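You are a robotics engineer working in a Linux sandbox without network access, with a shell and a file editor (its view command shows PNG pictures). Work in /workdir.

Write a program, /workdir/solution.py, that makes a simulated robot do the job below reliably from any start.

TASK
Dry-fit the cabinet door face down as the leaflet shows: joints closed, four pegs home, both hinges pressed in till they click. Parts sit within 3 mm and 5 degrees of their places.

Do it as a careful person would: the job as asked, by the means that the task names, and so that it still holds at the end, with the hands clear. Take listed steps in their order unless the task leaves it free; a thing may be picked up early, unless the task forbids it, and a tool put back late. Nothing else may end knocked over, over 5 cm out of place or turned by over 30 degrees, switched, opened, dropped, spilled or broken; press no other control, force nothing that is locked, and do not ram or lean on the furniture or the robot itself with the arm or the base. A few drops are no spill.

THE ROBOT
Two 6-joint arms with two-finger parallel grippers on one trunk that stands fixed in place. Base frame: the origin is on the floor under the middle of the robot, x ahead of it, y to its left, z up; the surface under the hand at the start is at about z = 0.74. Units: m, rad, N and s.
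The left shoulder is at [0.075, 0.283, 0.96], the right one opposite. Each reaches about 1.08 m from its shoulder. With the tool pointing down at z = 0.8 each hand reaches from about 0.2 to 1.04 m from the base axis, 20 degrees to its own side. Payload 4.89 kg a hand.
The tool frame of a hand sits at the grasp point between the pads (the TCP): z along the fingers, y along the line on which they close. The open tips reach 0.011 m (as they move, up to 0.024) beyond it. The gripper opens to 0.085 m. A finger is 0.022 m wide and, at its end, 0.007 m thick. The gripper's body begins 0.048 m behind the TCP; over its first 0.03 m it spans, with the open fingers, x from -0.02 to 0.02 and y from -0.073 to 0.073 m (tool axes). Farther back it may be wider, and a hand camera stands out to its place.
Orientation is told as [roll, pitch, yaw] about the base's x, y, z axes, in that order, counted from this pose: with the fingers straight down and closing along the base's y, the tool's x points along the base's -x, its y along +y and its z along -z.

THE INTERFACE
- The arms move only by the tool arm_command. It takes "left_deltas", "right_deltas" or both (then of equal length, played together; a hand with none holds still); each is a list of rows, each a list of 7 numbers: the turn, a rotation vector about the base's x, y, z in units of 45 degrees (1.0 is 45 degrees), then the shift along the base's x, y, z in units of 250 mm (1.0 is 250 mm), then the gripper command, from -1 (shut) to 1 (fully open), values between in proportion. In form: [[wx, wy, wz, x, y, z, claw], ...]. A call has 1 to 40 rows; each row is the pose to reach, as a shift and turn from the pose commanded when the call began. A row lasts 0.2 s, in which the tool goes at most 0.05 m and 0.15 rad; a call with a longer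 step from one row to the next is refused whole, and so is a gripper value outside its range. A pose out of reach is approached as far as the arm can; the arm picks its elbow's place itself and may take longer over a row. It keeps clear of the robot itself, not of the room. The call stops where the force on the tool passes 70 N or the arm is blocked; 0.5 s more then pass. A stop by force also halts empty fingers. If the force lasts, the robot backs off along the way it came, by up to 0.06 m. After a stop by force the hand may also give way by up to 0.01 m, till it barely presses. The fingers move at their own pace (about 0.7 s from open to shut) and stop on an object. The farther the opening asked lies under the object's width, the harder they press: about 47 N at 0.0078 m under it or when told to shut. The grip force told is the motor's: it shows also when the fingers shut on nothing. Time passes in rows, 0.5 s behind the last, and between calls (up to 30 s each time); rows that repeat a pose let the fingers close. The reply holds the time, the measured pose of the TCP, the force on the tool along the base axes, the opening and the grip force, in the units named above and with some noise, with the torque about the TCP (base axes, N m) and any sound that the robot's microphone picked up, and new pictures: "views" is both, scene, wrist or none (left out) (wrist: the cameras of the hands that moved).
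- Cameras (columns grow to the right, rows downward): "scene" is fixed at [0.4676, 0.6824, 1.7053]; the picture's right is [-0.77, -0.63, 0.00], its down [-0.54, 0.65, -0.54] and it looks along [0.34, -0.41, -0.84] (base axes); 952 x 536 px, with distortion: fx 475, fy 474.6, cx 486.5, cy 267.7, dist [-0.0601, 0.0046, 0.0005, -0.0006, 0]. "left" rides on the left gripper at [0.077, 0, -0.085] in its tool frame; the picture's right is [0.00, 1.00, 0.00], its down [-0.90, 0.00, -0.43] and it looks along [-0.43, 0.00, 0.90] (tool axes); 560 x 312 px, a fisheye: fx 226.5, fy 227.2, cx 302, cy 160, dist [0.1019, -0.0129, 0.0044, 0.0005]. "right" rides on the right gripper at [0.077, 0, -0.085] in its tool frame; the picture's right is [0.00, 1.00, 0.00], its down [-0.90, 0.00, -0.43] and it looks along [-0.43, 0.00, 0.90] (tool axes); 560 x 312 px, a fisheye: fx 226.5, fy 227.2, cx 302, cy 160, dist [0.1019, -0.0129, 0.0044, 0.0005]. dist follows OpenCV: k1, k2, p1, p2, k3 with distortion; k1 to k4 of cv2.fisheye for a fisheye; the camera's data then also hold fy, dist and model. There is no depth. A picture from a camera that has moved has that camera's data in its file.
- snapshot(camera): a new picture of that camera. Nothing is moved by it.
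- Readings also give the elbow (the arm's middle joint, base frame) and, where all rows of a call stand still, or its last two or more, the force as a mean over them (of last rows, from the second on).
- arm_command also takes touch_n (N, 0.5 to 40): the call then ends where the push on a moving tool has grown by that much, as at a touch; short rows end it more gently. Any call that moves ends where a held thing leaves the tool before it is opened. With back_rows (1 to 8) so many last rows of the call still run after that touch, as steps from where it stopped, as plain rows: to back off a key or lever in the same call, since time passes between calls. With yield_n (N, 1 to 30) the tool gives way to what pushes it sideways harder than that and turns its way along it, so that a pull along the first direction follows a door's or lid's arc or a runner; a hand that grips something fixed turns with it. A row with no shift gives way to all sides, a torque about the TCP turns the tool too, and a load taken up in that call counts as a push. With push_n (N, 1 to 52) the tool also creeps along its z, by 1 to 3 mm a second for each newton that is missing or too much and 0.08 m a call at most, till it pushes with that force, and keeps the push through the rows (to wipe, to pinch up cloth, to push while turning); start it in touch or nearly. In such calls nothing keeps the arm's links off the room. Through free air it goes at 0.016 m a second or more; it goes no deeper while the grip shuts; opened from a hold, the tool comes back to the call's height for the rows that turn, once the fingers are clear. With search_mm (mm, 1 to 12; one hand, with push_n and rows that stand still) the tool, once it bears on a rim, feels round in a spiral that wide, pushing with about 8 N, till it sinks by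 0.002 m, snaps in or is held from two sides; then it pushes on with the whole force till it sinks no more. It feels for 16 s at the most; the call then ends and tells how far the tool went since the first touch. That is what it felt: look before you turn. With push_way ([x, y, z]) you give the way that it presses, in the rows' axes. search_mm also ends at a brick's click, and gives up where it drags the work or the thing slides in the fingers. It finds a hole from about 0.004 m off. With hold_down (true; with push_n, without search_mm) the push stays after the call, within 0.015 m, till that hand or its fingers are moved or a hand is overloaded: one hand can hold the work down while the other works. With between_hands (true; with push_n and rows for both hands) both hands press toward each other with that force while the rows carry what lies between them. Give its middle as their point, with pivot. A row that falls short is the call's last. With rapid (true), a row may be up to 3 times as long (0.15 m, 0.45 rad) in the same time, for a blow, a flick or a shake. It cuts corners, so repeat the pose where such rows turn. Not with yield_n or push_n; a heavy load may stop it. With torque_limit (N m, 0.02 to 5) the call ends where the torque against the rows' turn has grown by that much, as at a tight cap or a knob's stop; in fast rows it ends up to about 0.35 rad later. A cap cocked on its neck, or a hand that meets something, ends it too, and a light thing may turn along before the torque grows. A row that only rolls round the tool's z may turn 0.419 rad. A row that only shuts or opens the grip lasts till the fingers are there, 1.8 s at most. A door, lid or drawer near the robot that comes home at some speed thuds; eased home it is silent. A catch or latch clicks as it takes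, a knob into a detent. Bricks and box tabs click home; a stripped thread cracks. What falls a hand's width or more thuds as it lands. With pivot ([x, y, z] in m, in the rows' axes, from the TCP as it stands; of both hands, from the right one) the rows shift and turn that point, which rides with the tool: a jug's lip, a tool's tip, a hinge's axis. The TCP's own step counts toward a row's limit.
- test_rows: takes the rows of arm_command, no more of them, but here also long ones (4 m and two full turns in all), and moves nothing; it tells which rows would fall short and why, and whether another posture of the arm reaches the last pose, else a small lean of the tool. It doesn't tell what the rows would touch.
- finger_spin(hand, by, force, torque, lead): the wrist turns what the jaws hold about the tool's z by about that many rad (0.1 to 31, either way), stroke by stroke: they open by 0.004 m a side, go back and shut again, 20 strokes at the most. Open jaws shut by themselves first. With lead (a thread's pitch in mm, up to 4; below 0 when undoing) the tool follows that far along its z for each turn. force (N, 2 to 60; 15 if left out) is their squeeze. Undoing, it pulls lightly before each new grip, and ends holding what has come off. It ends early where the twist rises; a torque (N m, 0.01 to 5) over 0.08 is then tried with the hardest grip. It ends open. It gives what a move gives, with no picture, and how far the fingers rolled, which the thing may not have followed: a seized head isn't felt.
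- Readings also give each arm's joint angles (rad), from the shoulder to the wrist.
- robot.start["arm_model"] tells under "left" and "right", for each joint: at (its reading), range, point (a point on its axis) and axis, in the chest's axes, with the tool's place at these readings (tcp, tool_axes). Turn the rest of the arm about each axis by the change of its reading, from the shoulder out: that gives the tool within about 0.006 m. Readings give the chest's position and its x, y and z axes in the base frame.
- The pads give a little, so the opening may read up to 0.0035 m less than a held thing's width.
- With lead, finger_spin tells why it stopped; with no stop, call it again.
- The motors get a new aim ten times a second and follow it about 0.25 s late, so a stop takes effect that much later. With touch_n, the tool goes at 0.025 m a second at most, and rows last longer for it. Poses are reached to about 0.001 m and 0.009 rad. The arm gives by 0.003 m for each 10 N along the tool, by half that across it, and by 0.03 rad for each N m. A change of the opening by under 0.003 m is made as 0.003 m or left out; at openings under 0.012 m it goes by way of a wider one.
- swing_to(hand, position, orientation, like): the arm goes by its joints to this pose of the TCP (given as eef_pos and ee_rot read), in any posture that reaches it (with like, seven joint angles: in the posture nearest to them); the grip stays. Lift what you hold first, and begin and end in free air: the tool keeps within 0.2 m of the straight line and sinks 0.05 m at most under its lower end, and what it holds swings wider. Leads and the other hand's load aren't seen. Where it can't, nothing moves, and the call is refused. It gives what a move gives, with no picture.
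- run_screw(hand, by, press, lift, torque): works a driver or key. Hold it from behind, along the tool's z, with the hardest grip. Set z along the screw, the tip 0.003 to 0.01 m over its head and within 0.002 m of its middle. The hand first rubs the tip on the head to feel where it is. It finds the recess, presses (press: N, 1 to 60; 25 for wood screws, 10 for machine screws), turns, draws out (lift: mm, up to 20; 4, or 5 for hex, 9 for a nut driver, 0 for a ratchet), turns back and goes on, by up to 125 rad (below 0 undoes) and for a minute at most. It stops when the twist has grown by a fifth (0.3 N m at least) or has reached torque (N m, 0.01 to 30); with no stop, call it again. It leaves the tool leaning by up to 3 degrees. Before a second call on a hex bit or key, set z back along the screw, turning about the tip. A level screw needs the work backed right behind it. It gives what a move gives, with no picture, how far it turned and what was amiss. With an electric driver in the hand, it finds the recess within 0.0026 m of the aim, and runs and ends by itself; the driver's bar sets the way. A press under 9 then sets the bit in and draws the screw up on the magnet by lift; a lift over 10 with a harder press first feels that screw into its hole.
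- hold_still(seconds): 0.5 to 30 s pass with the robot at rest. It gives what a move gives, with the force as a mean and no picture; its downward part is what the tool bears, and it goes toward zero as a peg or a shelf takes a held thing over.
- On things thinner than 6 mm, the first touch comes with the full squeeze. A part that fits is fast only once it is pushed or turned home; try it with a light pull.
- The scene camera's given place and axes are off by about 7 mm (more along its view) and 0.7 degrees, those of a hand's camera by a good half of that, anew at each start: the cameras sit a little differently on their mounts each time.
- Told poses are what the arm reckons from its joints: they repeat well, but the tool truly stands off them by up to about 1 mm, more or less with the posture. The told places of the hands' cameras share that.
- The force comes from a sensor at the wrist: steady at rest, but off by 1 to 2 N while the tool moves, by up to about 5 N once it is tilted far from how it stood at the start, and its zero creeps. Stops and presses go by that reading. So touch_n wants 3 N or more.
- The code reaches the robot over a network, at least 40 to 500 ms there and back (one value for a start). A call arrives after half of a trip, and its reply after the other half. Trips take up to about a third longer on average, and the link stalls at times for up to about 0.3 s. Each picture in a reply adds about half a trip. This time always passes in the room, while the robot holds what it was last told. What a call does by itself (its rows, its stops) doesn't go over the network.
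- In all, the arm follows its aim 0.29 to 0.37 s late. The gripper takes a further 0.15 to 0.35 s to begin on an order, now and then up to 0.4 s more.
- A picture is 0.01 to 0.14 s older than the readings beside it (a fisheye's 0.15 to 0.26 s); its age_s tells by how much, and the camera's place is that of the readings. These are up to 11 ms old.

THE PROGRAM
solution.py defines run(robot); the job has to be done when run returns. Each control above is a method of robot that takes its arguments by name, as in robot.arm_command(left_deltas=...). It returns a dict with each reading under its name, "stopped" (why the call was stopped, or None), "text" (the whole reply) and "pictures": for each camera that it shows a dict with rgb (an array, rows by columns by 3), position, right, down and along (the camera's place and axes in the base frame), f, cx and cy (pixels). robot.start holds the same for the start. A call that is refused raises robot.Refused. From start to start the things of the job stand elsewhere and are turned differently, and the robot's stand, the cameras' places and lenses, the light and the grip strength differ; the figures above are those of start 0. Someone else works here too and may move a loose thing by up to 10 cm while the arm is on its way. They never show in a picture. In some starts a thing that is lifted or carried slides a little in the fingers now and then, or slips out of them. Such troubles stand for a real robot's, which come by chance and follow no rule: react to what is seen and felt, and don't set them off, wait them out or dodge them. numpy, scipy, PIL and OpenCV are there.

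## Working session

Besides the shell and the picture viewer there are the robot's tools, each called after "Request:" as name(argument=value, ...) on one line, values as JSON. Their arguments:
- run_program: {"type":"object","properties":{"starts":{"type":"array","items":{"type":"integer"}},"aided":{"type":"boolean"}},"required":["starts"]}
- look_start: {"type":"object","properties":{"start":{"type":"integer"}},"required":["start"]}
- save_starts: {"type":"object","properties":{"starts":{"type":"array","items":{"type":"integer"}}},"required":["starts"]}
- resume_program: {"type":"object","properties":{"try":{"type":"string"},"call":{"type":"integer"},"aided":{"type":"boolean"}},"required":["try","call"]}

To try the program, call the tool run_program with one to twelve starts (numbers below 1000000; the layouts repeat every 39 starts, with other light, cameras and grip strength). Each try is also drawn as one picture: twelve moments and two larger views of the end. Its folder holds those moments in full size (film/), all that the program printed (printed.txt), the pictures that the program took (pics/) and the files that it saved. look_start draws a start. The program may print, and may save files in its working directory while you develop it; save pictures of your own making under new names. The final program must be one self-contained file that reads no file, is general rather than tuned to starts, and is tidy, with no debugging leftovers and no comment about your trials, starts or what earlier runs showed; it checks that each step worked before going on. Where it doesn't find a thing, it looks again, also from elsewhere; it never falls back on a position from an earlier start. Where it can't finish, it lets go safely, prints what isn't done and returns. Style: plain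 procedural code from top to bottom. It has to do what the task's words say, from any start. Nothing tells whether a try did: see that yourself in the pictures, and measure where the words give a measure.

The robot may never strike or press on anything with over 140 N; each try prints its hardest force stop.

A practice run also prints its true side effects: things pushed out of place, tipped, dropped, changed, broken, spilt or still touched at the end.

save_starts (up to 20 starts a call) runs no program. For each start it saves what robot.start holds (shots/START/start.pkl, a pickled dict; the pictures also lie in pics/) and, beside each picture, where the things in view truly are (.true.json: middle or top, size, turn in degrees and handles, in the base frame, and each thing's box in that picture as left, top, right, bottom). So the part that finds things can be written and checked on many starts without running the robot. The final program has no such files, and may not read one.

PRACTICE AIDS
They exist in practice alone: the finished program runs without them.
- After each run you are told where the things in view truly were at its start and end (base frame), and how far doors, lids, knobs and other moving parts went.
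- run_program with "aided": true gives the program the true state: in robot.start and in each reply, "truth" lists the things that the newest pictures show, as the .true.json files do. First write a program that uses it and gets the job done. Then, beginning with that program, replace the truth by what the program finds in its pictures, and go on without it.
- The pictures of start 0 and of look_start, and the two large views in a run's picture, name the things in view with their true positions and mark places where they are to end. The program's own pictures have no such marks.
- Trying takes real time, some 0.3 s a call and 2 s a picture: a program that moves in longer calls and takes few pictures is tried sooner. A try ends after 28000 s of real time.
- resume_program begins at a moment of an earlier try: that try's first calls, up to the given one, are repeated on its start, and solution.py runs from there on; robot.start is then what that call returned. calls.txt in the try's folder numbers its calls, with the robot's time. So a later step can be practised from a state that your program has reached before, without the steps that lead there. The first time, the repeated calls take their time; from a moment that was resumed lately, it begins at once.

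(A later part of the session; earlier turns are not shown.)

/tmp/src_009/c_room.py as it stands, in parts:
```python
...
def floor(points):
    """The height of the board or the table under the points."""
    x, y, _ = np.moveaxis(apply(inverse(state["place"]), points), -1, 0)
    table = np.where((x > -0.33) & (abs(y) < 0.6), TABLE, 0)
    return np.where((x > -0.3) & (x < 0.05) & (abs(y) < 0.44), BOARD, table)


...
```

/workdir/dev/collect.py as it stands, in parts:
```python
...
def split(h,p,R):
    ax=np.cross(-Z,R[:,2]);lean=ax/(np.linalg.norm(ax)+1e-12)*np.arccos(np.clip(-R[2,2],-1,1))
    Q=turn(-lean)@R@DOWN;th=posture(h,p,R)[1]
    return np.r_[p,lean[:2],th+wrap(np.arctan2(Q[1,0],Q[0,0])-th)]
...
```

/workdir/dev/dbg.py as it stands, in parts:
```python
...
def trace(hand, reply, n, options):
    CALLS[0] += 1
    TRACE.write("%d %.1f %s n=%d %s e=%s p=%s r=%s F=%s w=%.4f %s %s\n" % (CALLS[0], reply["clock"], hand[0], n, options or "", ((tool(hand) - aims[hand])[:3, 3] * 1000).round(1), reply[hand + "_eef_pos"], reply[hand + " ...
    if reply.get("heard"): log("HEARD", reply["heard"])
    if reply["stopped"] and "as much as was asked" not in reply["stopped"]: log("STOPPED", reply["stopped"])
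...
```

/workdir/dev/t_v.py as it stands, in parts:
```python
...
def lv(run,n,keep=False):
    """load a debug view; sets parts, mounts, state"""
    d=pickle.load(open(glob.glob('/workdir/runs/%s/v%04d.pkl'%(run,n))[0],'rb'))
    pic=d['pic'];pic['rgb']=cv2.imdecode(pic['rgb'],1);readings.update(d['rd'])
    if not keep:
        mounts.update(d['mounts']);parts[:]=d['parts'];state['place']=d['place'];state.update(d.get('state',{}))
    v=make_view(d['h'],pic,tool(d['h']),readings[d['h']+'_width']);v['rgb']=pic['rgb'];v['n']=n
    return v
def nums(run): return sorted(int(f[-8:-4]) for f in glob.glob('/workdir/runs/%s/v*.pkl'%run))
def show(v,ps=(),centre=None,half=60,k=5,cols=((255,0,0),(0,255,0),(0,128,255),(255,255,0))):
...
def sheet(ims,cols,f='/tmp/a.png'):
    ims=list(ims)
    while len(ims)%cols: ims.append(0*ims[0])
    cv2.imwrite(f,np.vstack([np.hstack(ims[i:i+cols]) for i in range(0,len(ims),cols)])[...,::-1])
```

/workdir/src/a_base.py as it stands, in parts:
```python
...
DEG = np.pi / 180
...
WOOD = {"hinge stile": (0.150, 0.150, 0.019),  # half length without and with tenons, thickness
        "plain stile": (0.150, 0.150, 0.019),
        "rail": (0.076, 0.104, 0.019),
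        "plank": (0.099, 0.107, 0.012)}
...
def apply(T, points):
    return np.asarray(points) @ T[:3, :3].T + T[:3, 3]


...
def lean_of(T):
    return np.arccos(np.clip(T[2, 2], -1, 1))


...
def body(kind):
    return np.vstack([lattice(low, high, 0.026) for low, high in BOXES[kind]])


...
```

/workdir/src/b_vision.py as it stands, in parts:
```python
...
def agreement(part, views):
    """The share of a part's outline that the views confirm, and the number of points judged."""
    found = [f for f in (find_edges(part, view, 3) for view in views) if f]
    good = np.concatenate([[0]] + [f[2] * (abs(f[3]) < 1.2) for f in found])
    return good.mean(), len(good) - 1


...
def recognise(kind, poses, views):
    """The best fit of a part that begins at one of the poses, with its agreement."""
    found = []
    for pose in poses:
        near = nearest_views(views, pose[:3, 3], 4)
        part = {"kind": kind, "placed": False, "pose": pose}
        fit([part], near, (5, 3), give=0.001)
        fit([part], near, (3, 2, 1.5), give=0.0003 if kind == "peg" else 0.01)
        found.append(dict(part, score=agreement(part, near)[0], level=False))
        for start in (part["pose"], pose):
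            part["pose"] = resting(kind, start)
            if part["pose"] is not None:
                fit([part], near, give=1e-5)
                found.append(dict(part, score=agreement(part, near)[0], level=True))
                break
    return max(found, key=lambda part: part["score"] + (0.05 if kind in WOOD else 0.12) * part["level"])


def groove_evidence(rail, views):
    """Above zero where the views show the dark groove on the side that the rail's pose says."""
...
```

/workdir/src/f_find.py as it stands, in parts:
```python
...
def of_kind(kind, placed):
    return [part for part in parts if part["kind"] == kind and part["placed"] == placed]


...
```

```bash
cd /workdir; ls runs | tr '\n' ' '; echo; for r in runs/011_*; do echo "== $r"; grep -h "TROUBLE" $r/trace.txt | cut -c1-100; done; echo; grep -h "confirm rail" runs/011_*/trace.txt | cut -c1-170 | awk '{print}' | head -90
```

```text
003_start2 004_start2 005_start2 006_start2 007_start0 007_start10 007_start12 007_start13 007_start21 007_start22 007_start24 007_start30 007_start33 007_start36 007_start38 007_start4 008_start7 009_start2 010_start2 011_start39 011_start40 011_start42 011_start43 011_start44 011_start45 011_start46 011_start47 011_start48 011_start49 011_start50 011_start51 
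== runs/011_start39
## [392 738s] TROUBLE the hole for the peg is not to be found
## [446 844s] TROUBLE the hole for the peg is not to be found
## [488 918s] TROUBLE a peg is not where it was
## [525 983s] TROUBLE a peg is not where it was
## [571 1076s] TROUBLE the hole for the peg is not to be found
## [623 1180s] TROUBLE the hole for the peg is not to be found
## [665 1253s] TROUBLE a peg is not where it was
== runs/011_start40
## [113 232s] TROUBLE the rail does not stay where it is laid
## [204 408s] TROUBLE the rail does not stay where it is laid
## [272 542s] TROUBLE there is no way to move the rail
## [363 724s] TROUBLE the left hand does not hold the rail
## [454 902s] TROUBLE the rail does not stay where it is laid
## [522 1036s] TROUBLE there is no way to move the rail
## [567 1134s] TROUBLE there is no way to move the rail
== runs/011_start42
## [59 140s] TROUBLE the right hand was stopped on its way
## [173 361s] TROUBLE the left hand was stopped on its way
## [213 456s] TROUBLE a finger met something beside the rail
## [498 999s] TROUBLE the left hand was stopped on its way
## [534 1067s] TROUBLE a peg is not where it was
## [570 1134s] TROUBLE a peg is not where it was
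## [658 1303s] TROUBLE a peg is not where it was
== runs/011_start43
## [179 350s] TROUBLE a finger met something beside the hinge
## [218 437s] TROUBLE the left hand does not hold the hinge
## [280 557s] TROUBLE the left hand was stopped on its way
## [528 1037s] TROUBLE a peg is not where it was
## [564 1104s] TROUBLE a peg is not where it was
## [628 1208s] TROUBLE a peg is not where it was
## [664 1275s] TROUBLE a peg is not where it was
== runs/011_start44
## [205 382s] TROUBLE the plank does not enter its joint
## [301 580s] TROUBLE the joint of the plank does not close
## [506 968s] TROUBLE a peg is not where it was
## [542 1039s] TROUBLE a peg is not where it was
## [578 1109s] TROUBLE a peg is not where it was
## [615 1180s] TROUBLE a peg is not where it was
## [651 1248s] TROUBLE a peg is not where it was
== runs/011_start45
## [91 219s] TROUBLE there is no way to move the rail
## [146 340s] TROUBLE there is no way to move the rail
## [247 543s] TROUBLE the rail does not stay where it is laid
## [282 625s] TROUBLE the left hand does not hold the rail
## [327 723s] TROUBLE there is no way to move the rail
## [405 882s] TROUBLE there is no way to move the rail
## [450 986s] TROUBLE there is no way to move the rail
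== runs/011_start46
## [160 321s] TROUBLE the rail does not enter its joint
## [269 521s] TROUBLE the rail does not enter its joint
## [772 1530s] TROUBLE there is no way to move the hinge
## [799 1575s] TROUBLE there is no way to move the hinge
## [827 1629s] TROUBLE there is no way to move the hinge
## [855 1683s] TROUBLE there is no way to move the hinge
## [883 1736s] TROUBLE there is no way to move the hinge
== runs/011_start47
## [126 266s] TROUBLE the left hand was stopped on its way
## [444 891s] TROUBLE a peg is not where it was
## [514 1025s] TROUBLE the right hand was stopped on its way
## [603 1194s] TROUBLE a peg is not where it was
## [665 1313s] TROUBLE a peg is not where it was
## [771 1524s] TROUBLE no peg is to be seen
## [861 1698s] TROUBLE a peg is not where it was
== runs/011_start48
## [114 282s] TROUBLE there is no way to move the rail
## [159 390s] TROUBLE there is no way to move the rail
## [257 620s] TROUBLE the left hand does not hold the rail
## [328 794s] TROUBLE there is no way to move the rail
## [373 901s] TROUBLE there is no way to move the rail
## [732 1651s] TROUBLE a peg is not where it was
## [795 1770s] TROUBLE a peg is not where it was
== runs/011_start49
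## [353 676s] TROUBLE a peg is not where it was
## [389 747s] TROUBLE a peg is not where it was
## [524 987s] TROUBLE the left hand does not hold the hinge
== runs/011_start50
## [349 676s] TROUBLE a peg is not where it was
## [416 782s] TROUBLE a peg is not where it was
## [452 850s] TROUBLE a peg is not where it was
== runs/011_start51
## [65 144s] TROUBLE there is no way to move the rail
## [110 246s] TROUBLE there is no way to move the rail
## [193 420s] TROUBLE the rail does not stay where it is laid
## [276 588s] TROUBLE the rail does not stay where it is laid
## [363 748s] TROUBLE the rail does not stay where it is laid
## [408 844s] TROUBLE there is no way to move the rail
## [491 1017s] TROUBLE the rail does not stay where it is laid

## [52 115s] confirm rail 0.98 rail [0.6961 0.0171 0.768 ] yaw -115.7 lean 0.0 moved [-0.3  0.2  0. ] -0.02deg
## [65 134s] confirm rail 0.94 rail [0.7565 0.0553 0.768 ] yaw -90.4 lean 0.0 moved [ 0.1  0.4 -0. ] -0.40deg
## [102 196s] confirm rail 0.95 rail [ 0.7237 -0.2199  0.768 ] yaw 3.7 lean 0.0 moved [-0.4  0.5 -0. ] -0.01deg
## [107 206s] confirm rail 0.99 rail [ 0.7242 -0.2197  0.768 ] yaw -176.4 lean 0.0 moved [ 0.5  0.1 -0. ] -0.06deg
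## [120 228s] confirm rail 0.99 rail [0.7569 0.3053 0.768 ] yaw 89.8 lean 0.0 moved [0.3 0.4 0. ] -0.21deg
## [53 125s] confirm rail 0.99 rail [ 0.7558 -0.0045  0.768 ] yaw -156.9 lean 0.0 moved [-0.   0.2  0. ] 0.05deg
## [67 154s] confirm rail 0.95 rail [0.7566 0.004  0.766 ] yaw -90.2 lean 6.5 moved [ 0.5  0.5 -2. ] -0.13deg
## [72 163s] confirm rail 0.96 rail [0.7562 0.0034 0.768 ] yaw 89.8 lean 0.0 moved [-0.5 -0.6  2. ] -0.04deg
## [77 173s] confirm rail 0.88 rail [0.7565 0.0033 0.768 ] yaw -90.2 lean 0.0 moved [ 0.3 -0.1  0. ] 0.06deg
## [90 193s] confirm rail 0.93 rail [0.7565 0.004  0.7658] yaw -90.2 lean 6.7 moved [ 0.3  0.4 -2.2] -0.12deg
## [95 202s] confirm rail 0.99 rail [0.756  0.0034 0.768 ] yaw 89.8 lean 0.0 moved [-0.5 -0.7  2.2] -0.04deg
## [100 212s] confirm rail 0.9 rail [0.7562 0.0034 0.768 ] yaw -90.2 lean 0.0 moved [0.3 0.  0. ] 0.06deg
## [113 232s] confirm rail 0.94 rail [0.7566 0.0043 0.7656] yaw -89.7 lean 6.4 moved [ 0.5  0.7 -2.4] 0.35deg
## [145 310s] confirm rail 0.9 rail [0.7565 0.0035 0.768 ] yaw -89.7 lean 0.0 moved [ 0.1 -0.5 -0. ] -0.03deg
## [158 330s] confirm rail 0.93 rail [0.7563 0.0038 0.766 ] yaw -90.2 lean 6.5 moved [ 0.7  0.5 -2. ] -0.27deg
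## [163 340s] confirm rail 0.97 rail [0.7557 0.0032 0.768 ] yaw 89.6 lean 0.0 moved [-0.7 -0.5  2. ] -0.10deg
## [168 349s] confirm rail 0.89 rail [0.7561 0.0033 0.768 ] yaw -90.3 lean 0.0 moved [0.4 0.  0. ] 0.06deg
## [181 369s] confirm rail 0.95 rail [0.7564 0.0043 0.7662] yaw -89.7 lean 6.3 moved [ 0.8  0.9 -1.8] 0.27deg
## [186 379s] confirm rail 0.97 rail [0.7561 0.0037 0.768 ] yaw 90.3 lean 0.0 moved [-0.4 -0.6  1.8] -0.03deg
## [191 388s] confirm rail 0.88 rail [0.756  0.0039 0.768 ] yaw -89.7 lean 0.0 moved [-0.   0.1  0. ] -0.00deg
## [204 408s] confirm rail 0.94 rail [0.7562 0.0041 0.7659] yaw -89.7 lean 6.6 moved [ 0.5  0.8 -2.1] 0.30deg
## [236 484s] confirm rail 0.88 rail [0.7558 0.0034 0.768 ] yaw -89.7 lean 0.0 moved [-0.  -0.1 -0. ] -0.15deg
## [249 504s] confirm rail 0.95 rail [0.757  0.0047 0.766 ] yaw -90.4 lean 6.5 moved [ 0.8  1.  -2. ] -0.35deg
## [254 513s] confirm rail 0.97 rail [0.7562 0.0039 0.768 ] yaw 89.6 lean 0.0 moved [-0.8 -0.8  2. ] -0.03deg
## [259 523s] confirm rail 0.89 rail [0.7566 0.004  0.768 ] yaw -90.3 lean 0.0 moved [0.4 0.1 0. ] 0.07deg
## [272 542s] confirm rail 0.95 rail [0.7568 0.0043 0.7656] yaw -89.8 lean 6.7 moved [ 0.6  0.6 -2.4] 0.21deg
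## [304 621s] confirm rail 0.92 rail [0.7566 0.0043 0.7662] yaw -89.8 lean 6.2 moved [-0.2  0.  -1.3] 0.05deg
## [309 631s] confirm rail 0.95 rail [0.7561 0.0037 0.768 ] yaw 90.1 lean 0.0 moved [-0.5 -0.6  1.8] -0.07deg
## [314 641s] confirm rail 0.88 rail [0.7566 0.0036 0.768 ] yaw -89.9 lean 0.0 moved [ 0.5 -0.1  0. ] 0.04deg
## [327 660s] confirm rail 0.94 rail [0.7565 0.0043 0.7658] yaw -89.8 lean 6.5 moved [ 0.5  0.9 -2.2] 0.16deg
## [332 670s] confirm rail 0.95 rail [0.7562 0.0038 0.768 ] yaw 90.1 lean 0.0 moved [-0.3 -0.5  2.2] -0.05deg
## [337 680s] confirm rail 0.89 rail [0.7565 0.0038 0.768 ] yaw -89.9 lean 0.0 moved [ 0.4 -0.   0. ] -0.00deg
## [350 699s] confirm rail 0.96 rail [0.7564 0.0045 0.7661] yaw -89.8 lean 6.4 moved [ 0.4  1.  -1.9] 0.15deg
## [355 708s] confirm rail 0.97 rail [0.7558 0.0036 0.768 ] yaw 90.2 lean 0.0 moved [-0.6 -0.8  1.9] 0.02deg
## [360 718s] confirm rail 0.9 rail [0.7562 0.0036 0.768 ] yaw -89.8 lean 0.0 moved [0.4 0.  0. ] 0.03deg
## [394 796s] confirm rail 0.99 rail [ 0.7171 -0.0798  0.768 ] yaw -89.1 lean 0.0 moved [-0.   0.4 -0. ] -0.10deg
## [408 824s] confirm rail 0.94 rail [0.7567 0.0037 0.7662] yaw -90.1 lean 6.5 moved [ 0.6  0.3 -1.8] -0.11deg
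## [413 833s] confirm rail 0.97 rail [0.756 0.003 0.768] yaw 89.9 lean 0.0 moved [-0.6 -0.7  1.8] -0.00deg
## [418 843s] confirm rail 0.88 rail [0.7563 0.0032 0.768 ] yaw -90.1 lean 0.0 moved [0.2 0.2 0. ] 0.03deg
## [431 862s] confirm rail 0.93 rail [0.7567 0.0039 0.766 ] yaw -90.1 lean 6.5 moved [ 0.7  0.5 -2. ] -0.10deg
## [436 872s] confirm rail 0.97 rail [0.7561 0.0033 0.768 ] yaw 89.9 lean 0.0 moved [-0.6 -0.6  2. ] -0.03deg
## [441 882s] confirm rail 0.89 rail [0.7564 0.0033 0.768 ] yaw -90.1 lean 0.0 moved [ 0.3 -0.   0. ] 0.01deg
## [454 902s] confirm rail 0.96 rail [0.7567 0.0046 0.7655] yaw -90.1 lean 6.6 moved [ 0.7  1.2 -2.5] -0.06deg
## [486 978s] confirm rail 0.9 rail [0.7563 0.004  0.768 ] yaw -90.1 lean 0.0 moved [-0.2 -0.4 -0. ] -0.24deg
## [499 998s] confirm rail 0.95 rail [0.7562 0.0047 0.7661] yaw -90.0 lean 6.5 moved [ 0.5  1.4 -1.9] 0.04deg
## [504 1008s] confirm rail 0.97 rail [0.7555 0.0039 0.768 ] yaw 90.0 lean 0.0 moved [-0.6 -0.8  1.9] 0.03deg
## [509 1017s] confirm rail 0.9 rail [0.756  0.0041 0.768 ] yaw -89.9 lean 0.0 moved [0.5 0.2 0. ] 0.02deg
## [522 1036s] confirm rail 0.95 rail [0.7558 0.0043 0.7655] yaw -90.1 lean 6.6 moved [ 0.1  1.  -2.5] -0.03deg
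## [554 1114s] confirm rail 0.9 rail [0.7555 0.0038 0.768 ] yaw -90.0 lean 0.0 moved [ 0.1 -0.3 -0. ] -0.04deg
## [567 1134s] confirm rail 0.95 rail [0.7556 0.0042 0.7655] yaw -90.0 lean 6.9 moved [-0.1  0.8 -2.5] -0.02deg
## [53 125s] confirm rail 0.87 rail [ 0.7153 -0.0528  0.768 ] yaw 109.8 lean 0.0 moved [0.2 0.4 0. ] -0.03deg
## [97 231s] confirm rail 0.98 rail [0.757  0.0041 0.768 ] yaw -91.0 lean 0.0 moved [-0.3 -0.4 -0. ] 0.07deg
## [110 250s] confirm rail 0.96 rail [0.7567 0.0048 0.7659] yaw -90.0 lean 6.4 moved [ 0.2  0.3 -2.1] -0.07deg
## [115 260s] confirm rail 0.99 rail [0.7565 0.0049 0.768 ] yaw 89.8 lean 0.0 moved [-0.2  0.2  2. ] -0.14deg
## [120 270s] confirm rail 0.96 rail [0.7566 0.0046 0.768 ] yaw -90.2 lean 0.0 moved [ 0.1 -0.4 -0. ] 0.01deg
## [133 290s] confirm rail 0.92 rail [0.7566 0.0049 0.768 ] yaw -90.2 lean 0.0 moved [ 0.1  0.4 -0. ] -0.26deg
## [168 350s] confirm rail 0.99 rail [ 0.7434 -0.1634  0.768 ] yaw 95.7 lean 0.0 moved [-0.1 -0.2  0. ] 0.01deg
## [211 452s] confirm rail 0.96 rail [0.7528 0.1544 0.768 ] yaw 91.2 lean 0.0 moved [ 0.1 -0.2  0. ] 0.00deg
## [245 529s] confirm rail 0.99 rail [0.7285 0.2084 0.768 ] yaw 91.0 lean 0.0 moved [0.  0.1 0. ] 0.02deg
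## [258 549s] confirm rail 0.99 rail [0.7564 0.2539 0.768 ] yaw 89.9 lean 0.0 moved [-0.1 -0.5 -0. ] -0.20deg
## [67 149s] confirm rail 0.98 rail [0.6345 0.1878 0.768 ] yaw 161.3 lean 0.0 moved [0.4 0.2 0. ] 0.05deg
## [72 158s] confirm rail 0.98 rail [0.6343 0.1878 0.768 ] yaw -18.8 lean 0.0 moved [-0.2  0.  -0. ] -0.09deg
## [85 179s] confirm rail 0.93 rail [0.7563 0.1052 0.7663] yaw -89.6 lean 6.2 moved [-0.2  0.7 -1.7] 0.31deg
## [91 193s] confirm rail 0.98 rail [0.7558 0.1052 0.768 ] yaw 90.2 lean 0.0 moved [-0.5  0.1  1.7] -0.17deg
## [98 208s] confirm rail 0.97 rail [0.7561 0.1049 0.768 ] yaw -89.7 lean 0.0 moved [ 0.3 -0.3  0. ] 0.16deg
## [111 227s] confirm rail 0.95 rail [0.7569 0.1058 0.7667] yaw -90.4 lean 5.8 moved [ 0.3  1.3 -1.3] -0.40deg
## [117 241s] confirm rail 0.97 rail [0.756  0.1056 0.768 ] yaw 89.5 lean 0.0 moved [-0.9 -0.2  1.3] -0.15deg
## [124 256s] confirm rail 0.99 rail [0.7565 0.1055 0.768 ] yaw -90.3 lean 0.0 moved [ 0.5 -0.1 -0. ] 0.19deg
## [137 275s] confirm rail 0.9 rail [0.7559 0.1048 0.768 ] yaw -90.1 lean 0.0 moved [-0.7  0.3 -0. ] -0.16deg
## [274 542s] confirm rail 0.88 rail [ 0.7353 -0.0705  0.768 ] yaw -90.0 lean 0.0 moved [0.2 0.  0. ] 0.09deg
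## [318 645s] confirm rail 0.98 rail [0.7579 0.3543 0.768 ] yaw 89.8 lean 0.0 moved [0.2 0.4 0. ] -0.00deg
## [331 664s] confirm rail 0.99 rail [0.7567 0.3547 0.768 ] yaw 90.2 lean 0.0 moved [-0.4  0.  -0. ] 0.15deg
## [52 121s] confirm rail 0.99 rail [0.6906 0.037  0.768 ] yaw 165.2 lean 0.0 moved [0.3 0.  0. ] 0.01deg
## [65 144s] confirm rail 0.91 rail [0.7571 0.0556 0.768 ] yaw -90.3 lean 0.0 moved [0.1 0.6 0. ] -0.31deg
## [85 183s] confirm rail 0.88 rail [ 0.7355 -0.12    0.768 ] yaw -90.0 lean 0.0 moved [0.3 0.  0. ] -0.07deg
## [99 209s] confirm rail 0.99 rail [0.7573 0.3044 0.768 ] yaw 89.9 lean 0.0 moved [ 0.1 -0.2 -0. ] -0.08deg
## [78 195s] confirm rail 0.96 rail [ 0.6592 -0.001   0.768 ] yaw 38.9 lean 0.0 moved [0.3 1.3 0. ] 0.25deg
## [91 219s] confirm rail 0.93 rail [0.7574 0.0058 0.7654] yaw -89.7 lean 6.8 moved [ 0.5  0.3 -2.6] 0.11deg
## [123 299s] confirm rail 0.94 rail [0.7572 0.0064 0.766 ] yaw -89.8 lean 6.4 moved [-0.3  1.2 -0.2] 0.21deg
## [128 309s] confirm rail 0.98 rail [0.7564 0.006  0.768 ] yaw 90.1 lean 0.0 moved [-0.8 -0.5  2. ] -0.07deg
## [133 319s] confirm rail 0.88 rail [0.7571 0.0057 0.768 ] yaw -89.9 lean 0.0 moved [ 0.7 -0.2  0. ] 0.05deg
## [146 340s] confirm rail 0.93 rail [0.7574 0.0057 0.7655] yaw -89.8 lean 6.7 moved [ 0.5  0.4 -2.5] 0.11deg
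## [178 422s] confirm rail 0.93 rail [0.7573 0.006  0.7659] yaw -89.9 lean 6.5 moved [-0.8  1.1  0.6] 0.26deg
## [183 432s] confirm rail 0.99 rail [0.757  0.0058 0.768 ] yaw 90.1 lean 0.0 moved [-0.3 -0.3  2.1] -0.05deg
## [188 442s] confirm rail 0.87 rail [0.7575 0.0055 0.768 ] yaw -89.9 lean 0.0 moved [ 0.5 -0.3  0. ] 0.05deg
## [201 463s] confirm rail 0.96 rail [0.7567 0.0056 0.766 ] yaw -89.8 lean 6.5 moved [ 0.1  0.2 -2. ] 0.03deg
## [206 473s] confirm rail 0.98 rail [0.7561 0.0054 0.768 ] yaw 90.1 lean 0.0 moved [-0.7 -0.2  2. ] -0.07deg
## [211 483s] confirm rail 0.87 rail [0.7567 0.0051 0.768 ] yaw -89.9 lean 0.0 moved [ 0.6 -0.3  0. ] 0.05deg
## [224 503s] confirm rail 0.96 rail [0.7569 0.0055 0.7659] yaw -89.7 lean 6.5 moved [ 0.3  0.1 -2.1] 0.12deg
## [229 513s] confirm rail 0.98 rail [0.7563 0.0056 0.768 ] yaw 90.0 lean 0.0 moved [-0.6  0.   2.1] -0.20deg
```

```bash
cd /workdir; python3 - <<'E'
import re
s=open('src/b_vision.py').read()
s=s.replace('''        found.append(dict(part, score=agreement(part, near)[0], level=False))
''','''        points = apply(part["pose"], body(kind))
        sunk = kind in WOOD and (points[:, 2] - floor(points.mean(0))).min() < -0.003
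        found.append(dict(part, score=agreement(part, near)[0] - 0.2 * sunk, level=False))
''')
open('src/b_vision.py','w').write(s)
E
cat > dev/t_conf.py <<'E'
exec(open('/workdir/dev/t_v.py').read())
import re
kind=sys.argv[1]
for run in sorted(glob.glob('/workdir/runs/%s'%sys.argv[2])):
    run=os.path.basename(run);ns=nums(run);out=[]
    for m in re.finditer(r'## \[(\d+) \d+s\] confirm %s ([\d.]+) .*?\[(.*?)\] yaw (\S+) lean (\S+)'%kind,open('/workdir/runs/%s/trace.txt'%run).read()):
        n=int(m[1]);two=[k for k in ns if k<=n][-2:]
        vs=[lv(run,k) for k in two]
        p=np.array(m[3].split(),float)
        part=min(of_kind(kind,False),key=lambda q:np.linalg.norm(q['pose'][:3,3]-p))
        f=recognise(kind,[part['pose']],vs)
        out.append("%d:%s>%.0f/%.2f/g%.2f"%(n,m[5],lean_of(f['pose'])/DEG,f['score'],groove_evidence(f,vs) if kind=='rail' else 0))
    print(run,' '.join(out[:12]))
E
python3 dev/t_conf.py rail '011*'
```

```text
011_start39 52:0.0>0/0.98/g0.17 65:0.0>0/0.94/g0.46 102:0.0>0/0.95/g-0.20 107:0.0>0/0.99/g0.16 120:0.0>0/0.99/g0.45
011_start40 53:0.0>0/0.99/g0.16 67:6.5>0/0.84/g0.48 72:0.0>0/0.96/g-0.08 77:0.0>0/0.88/g0.54 90:6.7>0/0.85/g0.47 95:0.0>0/0.99/g-0.06 100:0.0>0/0.90/g0.55 113:6.4>0/0.84/g0.47 145:0.0>0/0.90/g0.56 158:6.5>0/0.84/g0.48 163:0.0>0/0.97/g-0.08 168:0.0>0/0.89/g0.56
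011_start42 53:0.0>0/0.87/g0.41 97:0.0>0/0.98/g0.49 110:6.4>0/0.90/g0.42 115:0.0>0/0.99/g-0.06 120:0.0>0/0.96/g0.49 133:0.0>0/0.92/g0.41 168:0.0>0/0.99/g0.15 211:0.0>0/0.96/g0.44 245:0.0>0/0.99/g0.44 258:0.0>0/0.99/g0.35
011_start43 67:0.0>0/0.98/g-0.49 72:0.0>0/0.98/g0.17 85:6.2>0/0.88/g0.41 91:0.0>0/0.97/g-0.06 98:0.0>0/0.97/g0.18 111:5.8>0/0.85/g0.40 117:0.0>0/0.97/g-0.07 124:0.0>0/0.99/g0.18 137:0.0>0/0.90/g0.40 274:0.0>0/0.88/g0.49 318:0.0>0/0.98/g0.51 331:0.0>0/0.99/g0.42
011_start44 52:0.0>0/0.99/g0.17 65:0.0>0/0.91/g0.47 85:0.0>0/0.88/g0.52 99:0.0>0/0.99/g0.43
011_start45 78:0.0>0/0.96/g0.15 91:6.8>0/0.83/g0.46 123:6.4>6/0.74/g-0.33 128:0.0>0/0.98/g-0.08 133:0.0>0/0.88/g0.53 146:6.7>0/0.83/g0.46 178:6.5>7/0.73/g-0.37 183:0.0>0/0.99/g-0.08 188:0.0>0/0.87/g0.54 201:6.5>0/0.83/g0.46 206:0.0>0/0.98/g-0.08 211:0.0>0/0.87/g0.53
011_start46 53:0.0>0/0.99/g0.16 67:5.7>0/0.83/g0.36 72:0.0>0/0.99/g-0.05 86:0.0>0/0.94/g-0.11 91:0.0>0/0.98/g0.43 105:6.2>0/0.84/g0.36 193:0.0>0/0.84/g0.42 206:6.0>0/0.83/g0.34 302:4.8>5/0.96/g0.01 316:5.9>0/0.83/g0.34 380:4.4>4/0.97/g0.28 394:0.0>0/0.99/g0.43
011_start47 53:0.0>0/0.99/g-0.14 58:0.0>0/0.98/g0.14 71:0.0>0/0.90/g0.32 121:0.0>0/0.92/g0.43 158:5.1>5/0.91/g-0.29 163:5.7>6/0.87/g0.49 176:0.0>0/0.99/g-0.12 180:0.0>0/0.98/g0.14 194:0.0>0/0.97/g0.43 207:0.0>0/0.99/g0.36
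011_start48 77:0.0>0/0.95/g0.11 91:6.4>0/0.88/g0.54 96:0.0>0/0.99/g-0.07 101:0.0>0/0.90/g0.60 114:6.7>0/0.86/g0.54 146:0.0>0/0.92/g0.60 159:6.4>0/0.87/g0.54 217:0.0>0/0.91/g0.60 230:6.4>0/0.87/g0.54 235:0.0>0/0.98/g-0.07 240:0.0>0/0.91/g0.60 253:0.0>0/0.89/g0.53
011_start49 52:0.0>0/0.98/g0.17 66:0.0>0/0.92/g0.45 102:0.0>0/0.97/g0.40 116:0.0>0/0.99/g0.43
011_start50 53:0.0>0/0.96/g0.16 67:0.0>0/0.94/g0.45 117:0.0>0/0.87/g0.49 131:0.0>0/0.99/g0.40
011_start51 52:0.0>0/0.98/g0.14 65:6.4>0/0.83/g0.41 97:0.0>0/0.99/g0.15 110:6.4>0/0.85/g0.42 142:0.0>0/1.00/g0.15 155:6.1>0/0.83/g0.41 159:0.0>0/0.99/g-0.05 174:0.0>0/0.93/g-0.12 179:0.0>0/0.98/g0.49 193:6.2>0/0.84/g0.41 225:0.0>0/0.99/g0.15 238:6.3>0/0.82/g0.41
```

```bash
cd /workdir; for r in 39 46 47 49 50; do echo "== $r"; grep -h -E "confirm peg|entered|searched|peg at|hinge at|confirm hinge" runs/011_start$r/trace.txt | cut -c4-150 | sed 's/  */ /g' | head -24; done
```

```text
== 39
[86 169s] confirm hinge 0.97 hinge [0.7711 0.3029 0.7602] yaw -82.3 lean 103.0 moved [-1. -0.3 -1.4] -0.59deg
[324 602s] confirm peg 0.83 peg [ 0.9018 -0.0198 0.769 ] yaw -14.9 lean 0.0 moved [ 1.6 0.6 -0. ] -0.02deg
[336 618s] entered peg -0.1 F [-0.1 1.7 0.7] True
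[337 626s] searched [ 1.9 0.5 -0.3] 0.14deg F [-0.9 2. 0.3]
[340 629s] peg at [ 1.7 0.6 -0.4] 0.04deg True
[352 643s] confirm peg 0.85 peg [ 0.9016 -0.0603 0.769 ] yaw -29.8 lean 0.0 moved [1.4 0.4 0. ] 0.11deg
[364 662s] entered peg 1.1 F [-0.1 1.1 0.3] True
[365 680s] searched [-1.8 2.5 -1.2] -0.73deg F [-3.4 -0.6 9. ]
[367 682s] peg at [-1.9 2.4 -1.3] -0.41deg True
[382 706s] confirm peg 0.9 peg [ 0.9011 -0.0997 0.769 ] yaw 0.5 lean 0.0 moved [1.1 0.9 0. ] -0.08deg
[391 721s] entered peg 0.1 F [0.6 0.4 0.2] True
[392 738s] searched [-1. -0.2 14.9] -0.91deg F [ 0.6 -1.8 9.2]
[433 809s] confirm peg 0.92 peg [ 0.9006 -0.0996 0.769 ] yaw 0.0 lean 0.0 moved [0.1 0.4 0. ] -0.14deg
[445 827s] entered peg 0.0 F [ 0.7 -0.2 0.5] True
[446 844s] searched [ 0.3 -0. 15. ] -0.93deg F [-0.6 -1.2 7.6]
[488 918s] confirm peg 0.27 peg [ 0.5921 -0.0237 0.769 ] yaw 0.9 lean 0.0 moved [-4.9 6.4 0. ] 0.07deg
[525 983s] confirm peg 0.3 peg [0.5911 0.511 0.769 ] yaw 0.0 lean 0.1 moved [-5.3 -6.5 0. ] 0.04deg
[560 1043s] confirm peg 0.9 peg [ 0.9001 -0.0995 0.769 ] yaw -0.2 lean 0.0 moved [-0.1 0.4 0. ] -0.27deg
[570 1059s] entered peg 0.3 F [ 0.4 -0.2 0.4] True
[571 1076s] searched [ 0.3 0.2 14.9] -0.91deg F [ 0.1 -1.4 7. ]
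[612 1147s] confirm peg 0.9 peg [ 0.9 -0.0994 0.769 ] yaw 0.3 lean 0.0 moved [ 0.1 0.1 -0. ] -0.28deg
[622 1162s] entered peg 0.0 F [0.5 0.6 0. ] True
[623 1180s] searched [ 0.4 0.4 14.8] -1.08deg F [ 0.3 -1.2 8. ]
[665 1253s] confirm peg 0.32 peg [0.5903 0.3826 0.769 ] yaw 0.0 lean 0.1 moved [-5.9 -6.3 0. ] -0.01deg
== 46
[605 1216s] confirm peg 0.87 peg [ 0.9012 -0.1095 0.769 ] yaw 0.8 lean 0.0 moved [0.6 0.1 0. ] 0.13deg
[614 1232s] entered peg -0.1 F [-1. -0.7 0. ] True
[615 1245s] searched [-0.7 -4. 1.1] 0.02deg F [-1. -0.2 1.8]
[619 1251s] peg at [-0.6 -4.2 -1.2] 0.03deg True
[632 1274s] confirm peg 0.85 peg [ 0.902 -0.0692 0.769 ] yaw -30.3 lean 0.0 moved [ 1.8 0.3 -0. ] 0.03deg
[644 1296s] entered peg 5.7 F [ 1.5 -1.6 0.1] False
[649 1303s] peg at [ 0.1 0.1 -0.2] 0.01deg True
[662 1327s] confirm peg 0.95 peg [ 0.9009 -0.1497 0.769 ] yaw 0.4 lean 0.0 moved [1.6 0.4 0. ] -0.02deg
[672 1346s] entered peg 5.9 F [-1. -0.6 -0.5] False
[678 1354s] peg at [ 0.3 0. -0.6] -0.17deg True
[690 1371s] confirm peg 0.93 peg [ 0.9006 -0.1899 0.769 ] yaw -0.0 lean 0.0 moved [ 1.3 0. -0. ] -0.09deg
[700 1392s] entered peg 0.7 F [-0.9 -1. -0.7] True
[701 1396s] searched [ 0.2 -0.3 -0.2] -0.14deg F [-0.9 -0.8 0.1]
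[703 1398s] peg at [ 0.3 -0.2 -0.2] -0.14deg True
[713 1420s] confirm hinge 0.93 hinge [0.9074 0.5153 0.7634] yaw 131.3 lean 108.0 moved [ 0.2 -1.7 0.6] 1.18deg
[728 1449s] confirm hinge 0.96 hinge [0.638 0.4518 0.7619] yaw -61.4 lean 105.9 moved [ 1.6 -0.8 0.9] -1.40deg
[749 1492s] confirm hinge 0.75 hinge [0.6381 0.5368 0.788 ] yaw 148.4 lean 0.0 moved [ 1.8 -0.7 0. ] -1.60deg
[762 1515s] entered hinge 0.4 F [ 1. -1.4 -0.6] True
[763 1518s] searched [-0.7 -0.1 2.6] 0.06deg F [ 1.4 -1.2 0.7]
[768 1526s] hinge at [-1.1 0.2 0.8] 0.09deg True
== 47
[105 223s] confirm hinge 0.99 hinge [0.8209 0.2619 0.7617] yaw -1.7 lean 103.7 moved [-0.5 -0.7 0.3] -0.89deg
[416 847s] confirm peg 0.93 peg [ 0.9003 -0.1105 0.769 ] yaw -0.2 lean 0.0 moved [-0.1 0.1 0. ] 0.00deg
[426 864s] entered peg 6.0 F [0.2 1. 0.4] False
[431 870s] peg at [ 0.5 -0.2 -0. ] 0.03deg True
[444 891s] confirm peg 0.78 peg [ 0.8995 -0.0696 0.769 ] yaw -30.0 lean 0.0 moved [-1.1 1.1 -0. ] 0.19deg
[480 960s] confirm peg 0.87 peg [ 0.9005 -0.0709 0.769 ] yaw -30.0 lean 0.0 moved [ 0.4 -0.3 -0. ] 0.11deg
[492 979s] entered peg 1.6 F [-0.1 0.1 0.5] True
[493 990s] searched [-8.7 5.8 -0.5] -0.41deg F [-0.2 -4. 7.9]
[494 991s] peg at [-8.3 5.7 -0.6] -0.41deg True
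[508 1015s] confirm peg 0.95 peg [ 0.9006 -0.1506 0.769 ] yaw -0.4 lean 0.0 moved [1. 0.1 0. ] -0.21deg
[603 1194s] confirm peg 0.38 peg [ 0.5908 -0.0841 0.769 ] yaw 0.1 lean 0.0 moved [-6.1 6.2 0. ] 0.10deg
[665 1313s] confirm peg 0.38 peg [0.5893 0.0056 0.769 ] yaw -0.1 lean 0.2 moved [-6.7 -5.9 0. ] -0.11deg
[752 1479s] confirm peg 0.98 peg [ 0.9007 -0.1907 0.769 ] yaw 14.9 lean 0.0 moved [ 0.3 -0.1 -0. ] -0.24deg
[764 1498s] entered peg 1.0 F [0.3 0.4 1.1] True
[765 1517s] searched [-0.2 0.8 -0.7] -0.81deg F [-1.3 -1.8 8.3]
[767 1519s] peg at [ 0.2 0.7 -0.7] -0.09deg True
[861 1698s] confirm peg 0.59 peg [ 0.595 -0.0585 0.769 ] yaw -120.6 lean 0.3 moved [ -1.7 -11.8 0. ] 0.15deg
== 49
[86 186s] confirm hinge 0.87 hinge [0.7747 0.2159 0.7603] yaw 58.4 lean 105.0 moved [ 0.7 -0.1 -0.4] -3.08deg
[324 631s] confirm peg 0.9 peg [ 0.8996 -0.161 0.769 ] yaw -0.1 lean 0.0 moved [-0.2 0. 0. ] -0.24deg
[336 648s] entered peg 1.3 F [-0.2 1.1 1.1] True
[337 651s] searched [-0.5 -0.7 -0.2] -0.01deg F [0.1 0.7 1.3]
[340 655s] peg at [-0.6 -0.6 -0.3] 0.15deg True
[353 676s] confirm peg 0.36 peg [ 0.588 -0.0717 0.769 ] yaw -0.9 lean 0.4 moved [-7.4 3.8 0. ] -0.63deg
[389 747s] confirm peg 0.3 peg [ 0.5914 -0.2213 0.769 ] yaw 1.6 lean 0.2 moved [-5.2 -6.2 0. ] -0.17deg
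[420 806s] confirm peg 0.93 peg [ 0.9004 -0.1207 0.769 ] yaw 14.6 lean 0.0 moved [1.1 0.6 0. ] -0.12deg
[439 839s] confirm peg 0.87 peg [0.6183 0.096 0.7691] yaw 29.6 lean 0.0 moved [-0.4 -0.2 0.1] -0.45deg
[448 854s] entered peg 6.6 F [-1.2 -1.1 0.4] False
[453 861s] peg at [ 0. -0.2 0. ] -0.13deg True
[466 883s] confirm peg 0.95 peg [ 0.9012 -0.2001 0.769 ] yaw 0.1 lean 0.0 moved [ 1.3 1. -0. ] -0.24deg
[478 901s] entered peg 6.7 F [0.4 0.2 0.8] False
[483 907s] peg at [-0.3 -0.2 -0.1] 0.12deg True
[495 922s] confirm peg 0.98 peg [ 0.9002 -0.2406 0.769 ] yaw -0.0 lean 0.0 moved [0.2 0.4 0. ] -0.30deg
[508 943s] entered peg 1.6 F [0.5 0.6 0.1] True
[509 962s] searched [-3.6 0.8 -1. ] 1.05deg F [-1.3 0.9 7.3]
[510 963s] peg at [-3.6 0.7 -1. ] 0.02deg True
[521 982s] confirm hinge 0.92 hinge [0.6694 0.5716 0.7515] yaw 29.3 lean 104.5 moved [ 0.7 0.3 -0.6] -1.53deg
[556 1044s] confirm hinge 0.9 hinge [0.7469 0.6011 0.7522] yaw 28.4 lean 104.3 moved [-0.1 -0.4 0.1] -1.09deg
[570 1065s] confirm hinge 0.99 hinge [0.6512 0.3676 0.7614] yaw 0.1 lean 104.8 moved [-1.4 -0. 0.4] 0.09deg
[590 1100s] confirm hinge 0.73 hinge [0.6391 0.4689 0.788 ] yaw -179.4 lean 0.0 moved [ 3. -0.5 0. ] 0.59deg
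[603 1123s] entered hinge 6.1 F [ 0.1 -2.2 0.5] False
[609 1131s] hinge at [-0.1 0.2 -0.5] -0.06deg True
== 50
[102 219s] confirm hinge 0.9 hinge [0.8111 0.2896 0.761 ] yaw -43.6 lean 103.7 moved [ 0.5 -1. -0.2] -0.99deg
[349 676s] confirm peg 0.78 peg [ 0.8997 -0.07 0.769 ] yaw 0.8 lean 0.0 moved [0.4 0.2 0. ] 0.11deg
[386 739s] confirm peg 0.9 peg [ 0.9002 -0.1099 0.769 ] yaw 0.4 lean 0.0 moved [-0.3 0.1 0. ] 0.09deg
[398 756s] entered peg 5.7 F [-0.6 -0.9 1. ] False
[403 762s] peg at [-0.1 -0.2 -0. ] 0.08deg True
[416 782s] confirm peg 0.79 peg [ 0.9001 -0.0707 0.769 ] yaw -29.6 lean 0.0 moved [-0.3 -0.8 -0. ] -0.02deg
[452 850s] confirm peg 0.8 peg [ 0.9016 -0.0724 0.769 ] yaw -28.9 lean 0.0 moved [ 2.5 -1.9 -0. ] 0.27deg
[488 916s] confirm peg 0.8 peg [ 0.9014 -0.0725 0.769 ] yaw -28.8 lean 0.0 moved [ 1.7 -2.3 0. ] 0.06deg
[500 935s] entered peg 0.2 F [-1.5 1.4 1.1] True
[501 942s] searched [ 2.4 -1.2 -0.8] 0.04deg F [-1.5 1.4 0.8]
[504 945s] peg at [ 2.3 -0.9 -0.9] 0.02deg True
[517 967s] confirm peg 0.93 peg [ 0.8997 -0.15 0.769 ] yaw 0.5 lean 0.0 moved [ 0.5 0. -0. ] -0.10deg
[529 984s] entered peg 5.6 F [-0.1 -0.4 0.5] False
[534 990s] peg at [-0. -0.2 0.1] -0.03deg True
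[546 1005s] confirm peg 0.93 peg [ 0.9002 -0.1898 0.769 ] yaw 0.5 lean 0.0 moved [1. 0.5 0. ] -0.01deg
[556 1023s] entered peg 0.7 F [-0.8 -0.2 1.4] True
[557 1027s] searched [ 0.1 -0.3 -0.1] -0.06deg F [-1.3 -0.1 2.1]
[559 1029s] peg at [-0. -0.2 -0.1] -0.06deg True
[570 1051s] confirm hinge 0.99 hinge [0.8846 0.3504 0.7612] yaw 30.3 lean 102.4 moved [-0.7 0.2 0.5] 0.47deg
[590 1086s] confirm hinge 0.66 hinge [0.6193 0.6046 0.779 ] yaw 177.9 lean 0.0 moved [0.6 0.4 0. ] -2.08deg
[603 1107s] entered hinge 2.1 F [-1.5 1. -1.1] True
[604 1116s] searched [-8.8 4.2 1.4] -0.67deg F [-1.5 -4.2 7.6]
[607 1120s] hinge at [-8.9 3.4 0.2] -0.77deg True
[616 1131s] confirm hinge 0.79 hinge [0.9347 0.4729 0.7564] yaw -179.1 lean 108.4 moved [ 1.4 0.1 -1.6] 2.30deg
```

```bash
cd /workdir; sed -n '/^## \[367/,/^## \[392/p' runs/011_start39/trace.txt | cut -c1-210 | sed 's/  */ /g'; cat > /tmp/t.py <<'E'
exec(open('/workdir/dev/t_v.py').read())
run='011_start39';ims=[]
for n in [n for n in nums(run) if 325<=n<=392]:
    v=lv(run,n);print(n,end=' ')
for n in (328,331,356,359,374,386,388):
    if n in nums(run):
        v=lv(run,n);ims.append(show(v,of_kind('plain stile',True)+of_kind('hinge stile',True),k=1))
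sheet(ims,2)
E
python3 /tmp/t.py
```

```text
## [367 682s] press [0.8808 0.3095 0.802 ] F [-3.7 0.7 14.6] 
## [367 682s] peg at [-1.9 2.4 -1.3] -0.41deg True
368 682.8 l n=1 e=[0. 0. 0.1] p=[0.8808, 0.3095, 0.8021] r=[0.0, -0.354, -0.262] F=[-4.1, 0.1, 9.4] w=0.0075 
369 684.7 l n=2 e=[-0.1 0. 0. ] p=[0.8807, 0.3095, 0.802] r=[0.001, -0.354, -0.263] F=[-0.4, 1.5, -0.7] w=0.0183 
370 686.0 l n=3 e=[ 0. 0.2 -4.5] p=[0.8572, 0.3162, 0.8631] r=[0.001, -0.356, -0.263] F=[-0.3, 1.5, -0.7] w=0.0183 
## [371 686s] ==== step peg cpu 67
372 690.5 l n=15 e=[ 0.2 0.4 -4.5] p=[0.5202, 0.5504, 1.0555] r=[0.0, 0.003, 0.005] F=[-0.6, 0.2, 0.5] w=0.0183 
373 691.4 l n=1 e=[ 0.4 0.3 -0.4] p=[0.5204, 0.5503, 1.0596] r=[0.002, 0.003, 0.005] F=[-0.3, 0.5, 0.3] w=0.0183 
374 696.5 r n=22 e=[ 1.2 0.4 -0.5] p=[0.6988, 0.2186, 0.8433] r=[-0.004, -0.167, 0.002] F=[0.6, 0.5, 0.6] w=0.0852 
376 698.9 r n=6 e=[ 0.5 -0. -0.7] p=[0.673, 0.3049, 0.8338] r=[-0.002, -0.52, 0.0] F=[0.6, 0.6, 0.5] w=0.0852 
## [377 699s] remeasure plain stile 0.65 190 moved [-1.8 1.4 0. ] -0.33deg
## [377 699s] take peg [ 0.9 -0.1006 0.769 ] yaw 0.5 lean 0.0 right cost 2.7 tool [ 0.895 -0.101 0.801] [ -0. -20. 1.] -> [0.708 0.301 0.804] [ 0. -20. 45.] True
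378 703.0 r n=15 e=[ 0.8 0.2 -1.3] p=[0.8654, -0.1707, 0.884] r=[-0.004, -0.345, 0.009] F=[0.4, 0.5, -0.1] w=0.0213 
379 703.9 r n=1 e=[-0.1 -0.4 0.8] p=[0.8645, -0.1713, 0.8861] r=[0.002, -0.352, 0.007] F=[0.3, 1.0, 0.1] w=0.0216 
381 705.7 r n=4 e=[-0.6 0.6 0.5] p=[0.8634, -0.1003, 0.8858] r=[0.002, -0.352, 0.007] F=[0.2, 0.6, 0.1] w=0.0213 
## [382 706s] confirm peg 0.9 peg [ 0.9011 -0.0997 0.769 ] yaw 0.5 lean 0.0 moved [1.1 0.9 0. ] -0.08deg
383 707.7 r n=3 e=[-0.1 -0.3 0.5] p=[0.8861, -0.1001, 0.8276] r=[0.002, -0.351, 0.007] F=[1.0, 0.6, 0.4] w=0.0213 
384 710.0 r n=8 {'touch_n': 7} e=[-0.3 -0.1 0. ] p=[0.8955, -0.0998, 0.8008] r=[0.002, -0.352, 0.007] F=[0.4, 0.9, 0.4] w=0.0213 
385 711.5 r n=2 e=[-0.3 -0.1 0. ] p=[0.8955, -0.0998, 0.8008] r=[0.002, -0.352, 0.007] F=[0.5, 0.6, 0.9] w=0.0081 
386 712.8 r n=3 e=[-0.1 -0.2 0.9] p=[0.8957, -0.0999, 0.8317] r=[0.002, -0.352, 0.007] F=[0.0, 0.8, -0.2] w=0.0081 
388 716.4 r n=13 e=[-0.6 0.1 0.9] p=[0.7056, 0.3024, 0.8447] r=[0.0, -0.355, 0.778] F=[0.5, -0.2, -0.2] w=0.0081 
390 717.8 r n=3 e=[-0.3 0. 0.2] p=[0.7059, 0.3023, 0.824] r=[0.0, -0.355, 0.778] F=[0.2, -0.4, -0.2] w=0.0081 
## [390 718s] line up [ 0.2 -0.1 -0.2] [-0. 0. 0.]
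391 720.7 r n=13 {'touch_n': 5} e=[0. 0. 0.] p=[0.7056, 0.3022, 0.8197] r=[0.0, -0.355, 0.778] F=[0.6, 0.4, 0.2] w=0.0081 stopped in row 12 (right hand): the force on the tool changed by as much as was asked; t
## [391 721s] entered peg 0.1 F [0.6 0.4 0.2] True
392 738.0 r n=2 {'push_n': 12, 'search_mm': 4, 'push_way': [0, 0, -1]} e=[-0.4 -0.1 -1. ] p=[0.7052, 0.3021, 0.8187] r=[-0.002, -0.359, 0.764] F=[0.6, -1.8, 9.2] w=0.0075 
## [392 738s] searched [-1. -0.2 14.9] -0.91deg F [ 0.6 -1.8 9.2]
329 331 344 346 348 350 352 357 359 371 375 377 380 382 387 389 
```

```bash
cd /workdir; cat > /tmp/t.py <<'E'
exec(open('/workdir/dev/t_v.py').read())
run='011_start39';ims=[]
for n in (375,377,389,371):
    v=lv(run,n);ims.append(show(v,of_kind('plain stile',True),k=2 if 0 else 5)[:624,:1120][::1,::1])
ims=[cv2.resize(i,None,fx=.7,fy=.7,interpolation=cv2.INTER_AREA) for i in ims]
sheet(ims,2)
E
python3 /tmp/t.py
```

```text
(no output)
```

View /tmp/a.png

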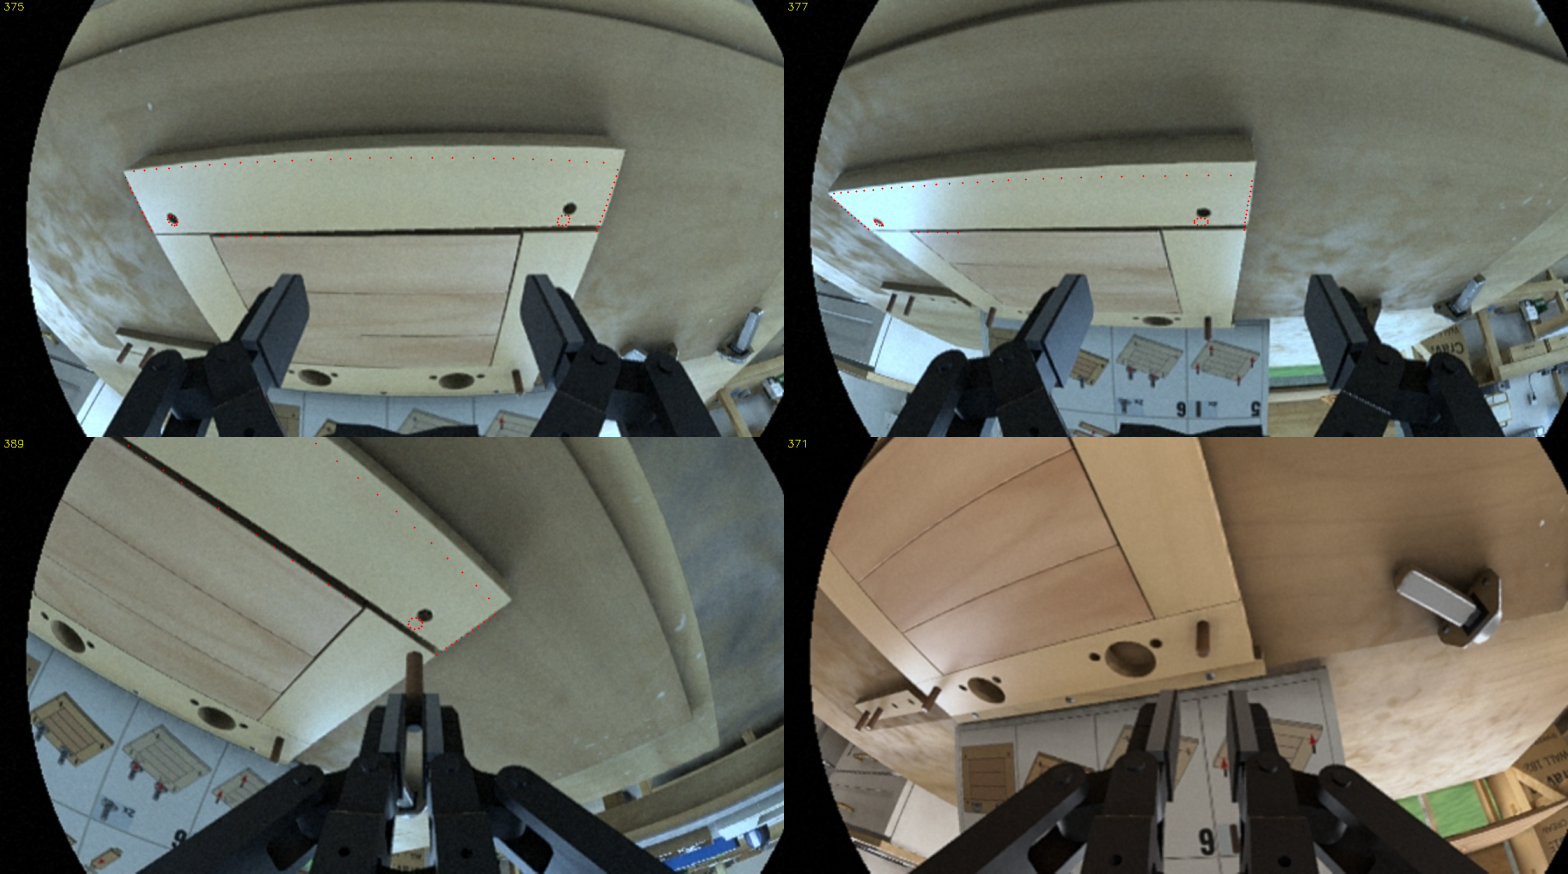

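```bash
cd /workdir; cat > /tmp/t.py <<'E'
exec(open('/workdir/dev/t_v.py').read())
import re
ims=[]
for run in ('011_start39','011_start50','011_start47'):
    t=open('runs/%s/trace.txt'%run).read();ns=nums(run)
    m=list(re.finditer(r'## \[(\d+) \d+s\] confirm peg 0\.[89]\d* .*?\[(.*?)\]',t))[0]
    n=int(m[1]);p=np.array(m[2].split(),float);i=ns.index(n)
    for k in ns[i-1:i+1]:
        v=lv(run,k);ims.append(show(v,[],p,30,6))
    for k in ns[i+1:i+3]:
        v=lv(run,k);ims.append(show(v,[],apply(v['tool'],[0,0,0.04]),30,6))
sheet(ims,4)
E
python3 /tmp/t.py
```

```text
(no output)
```

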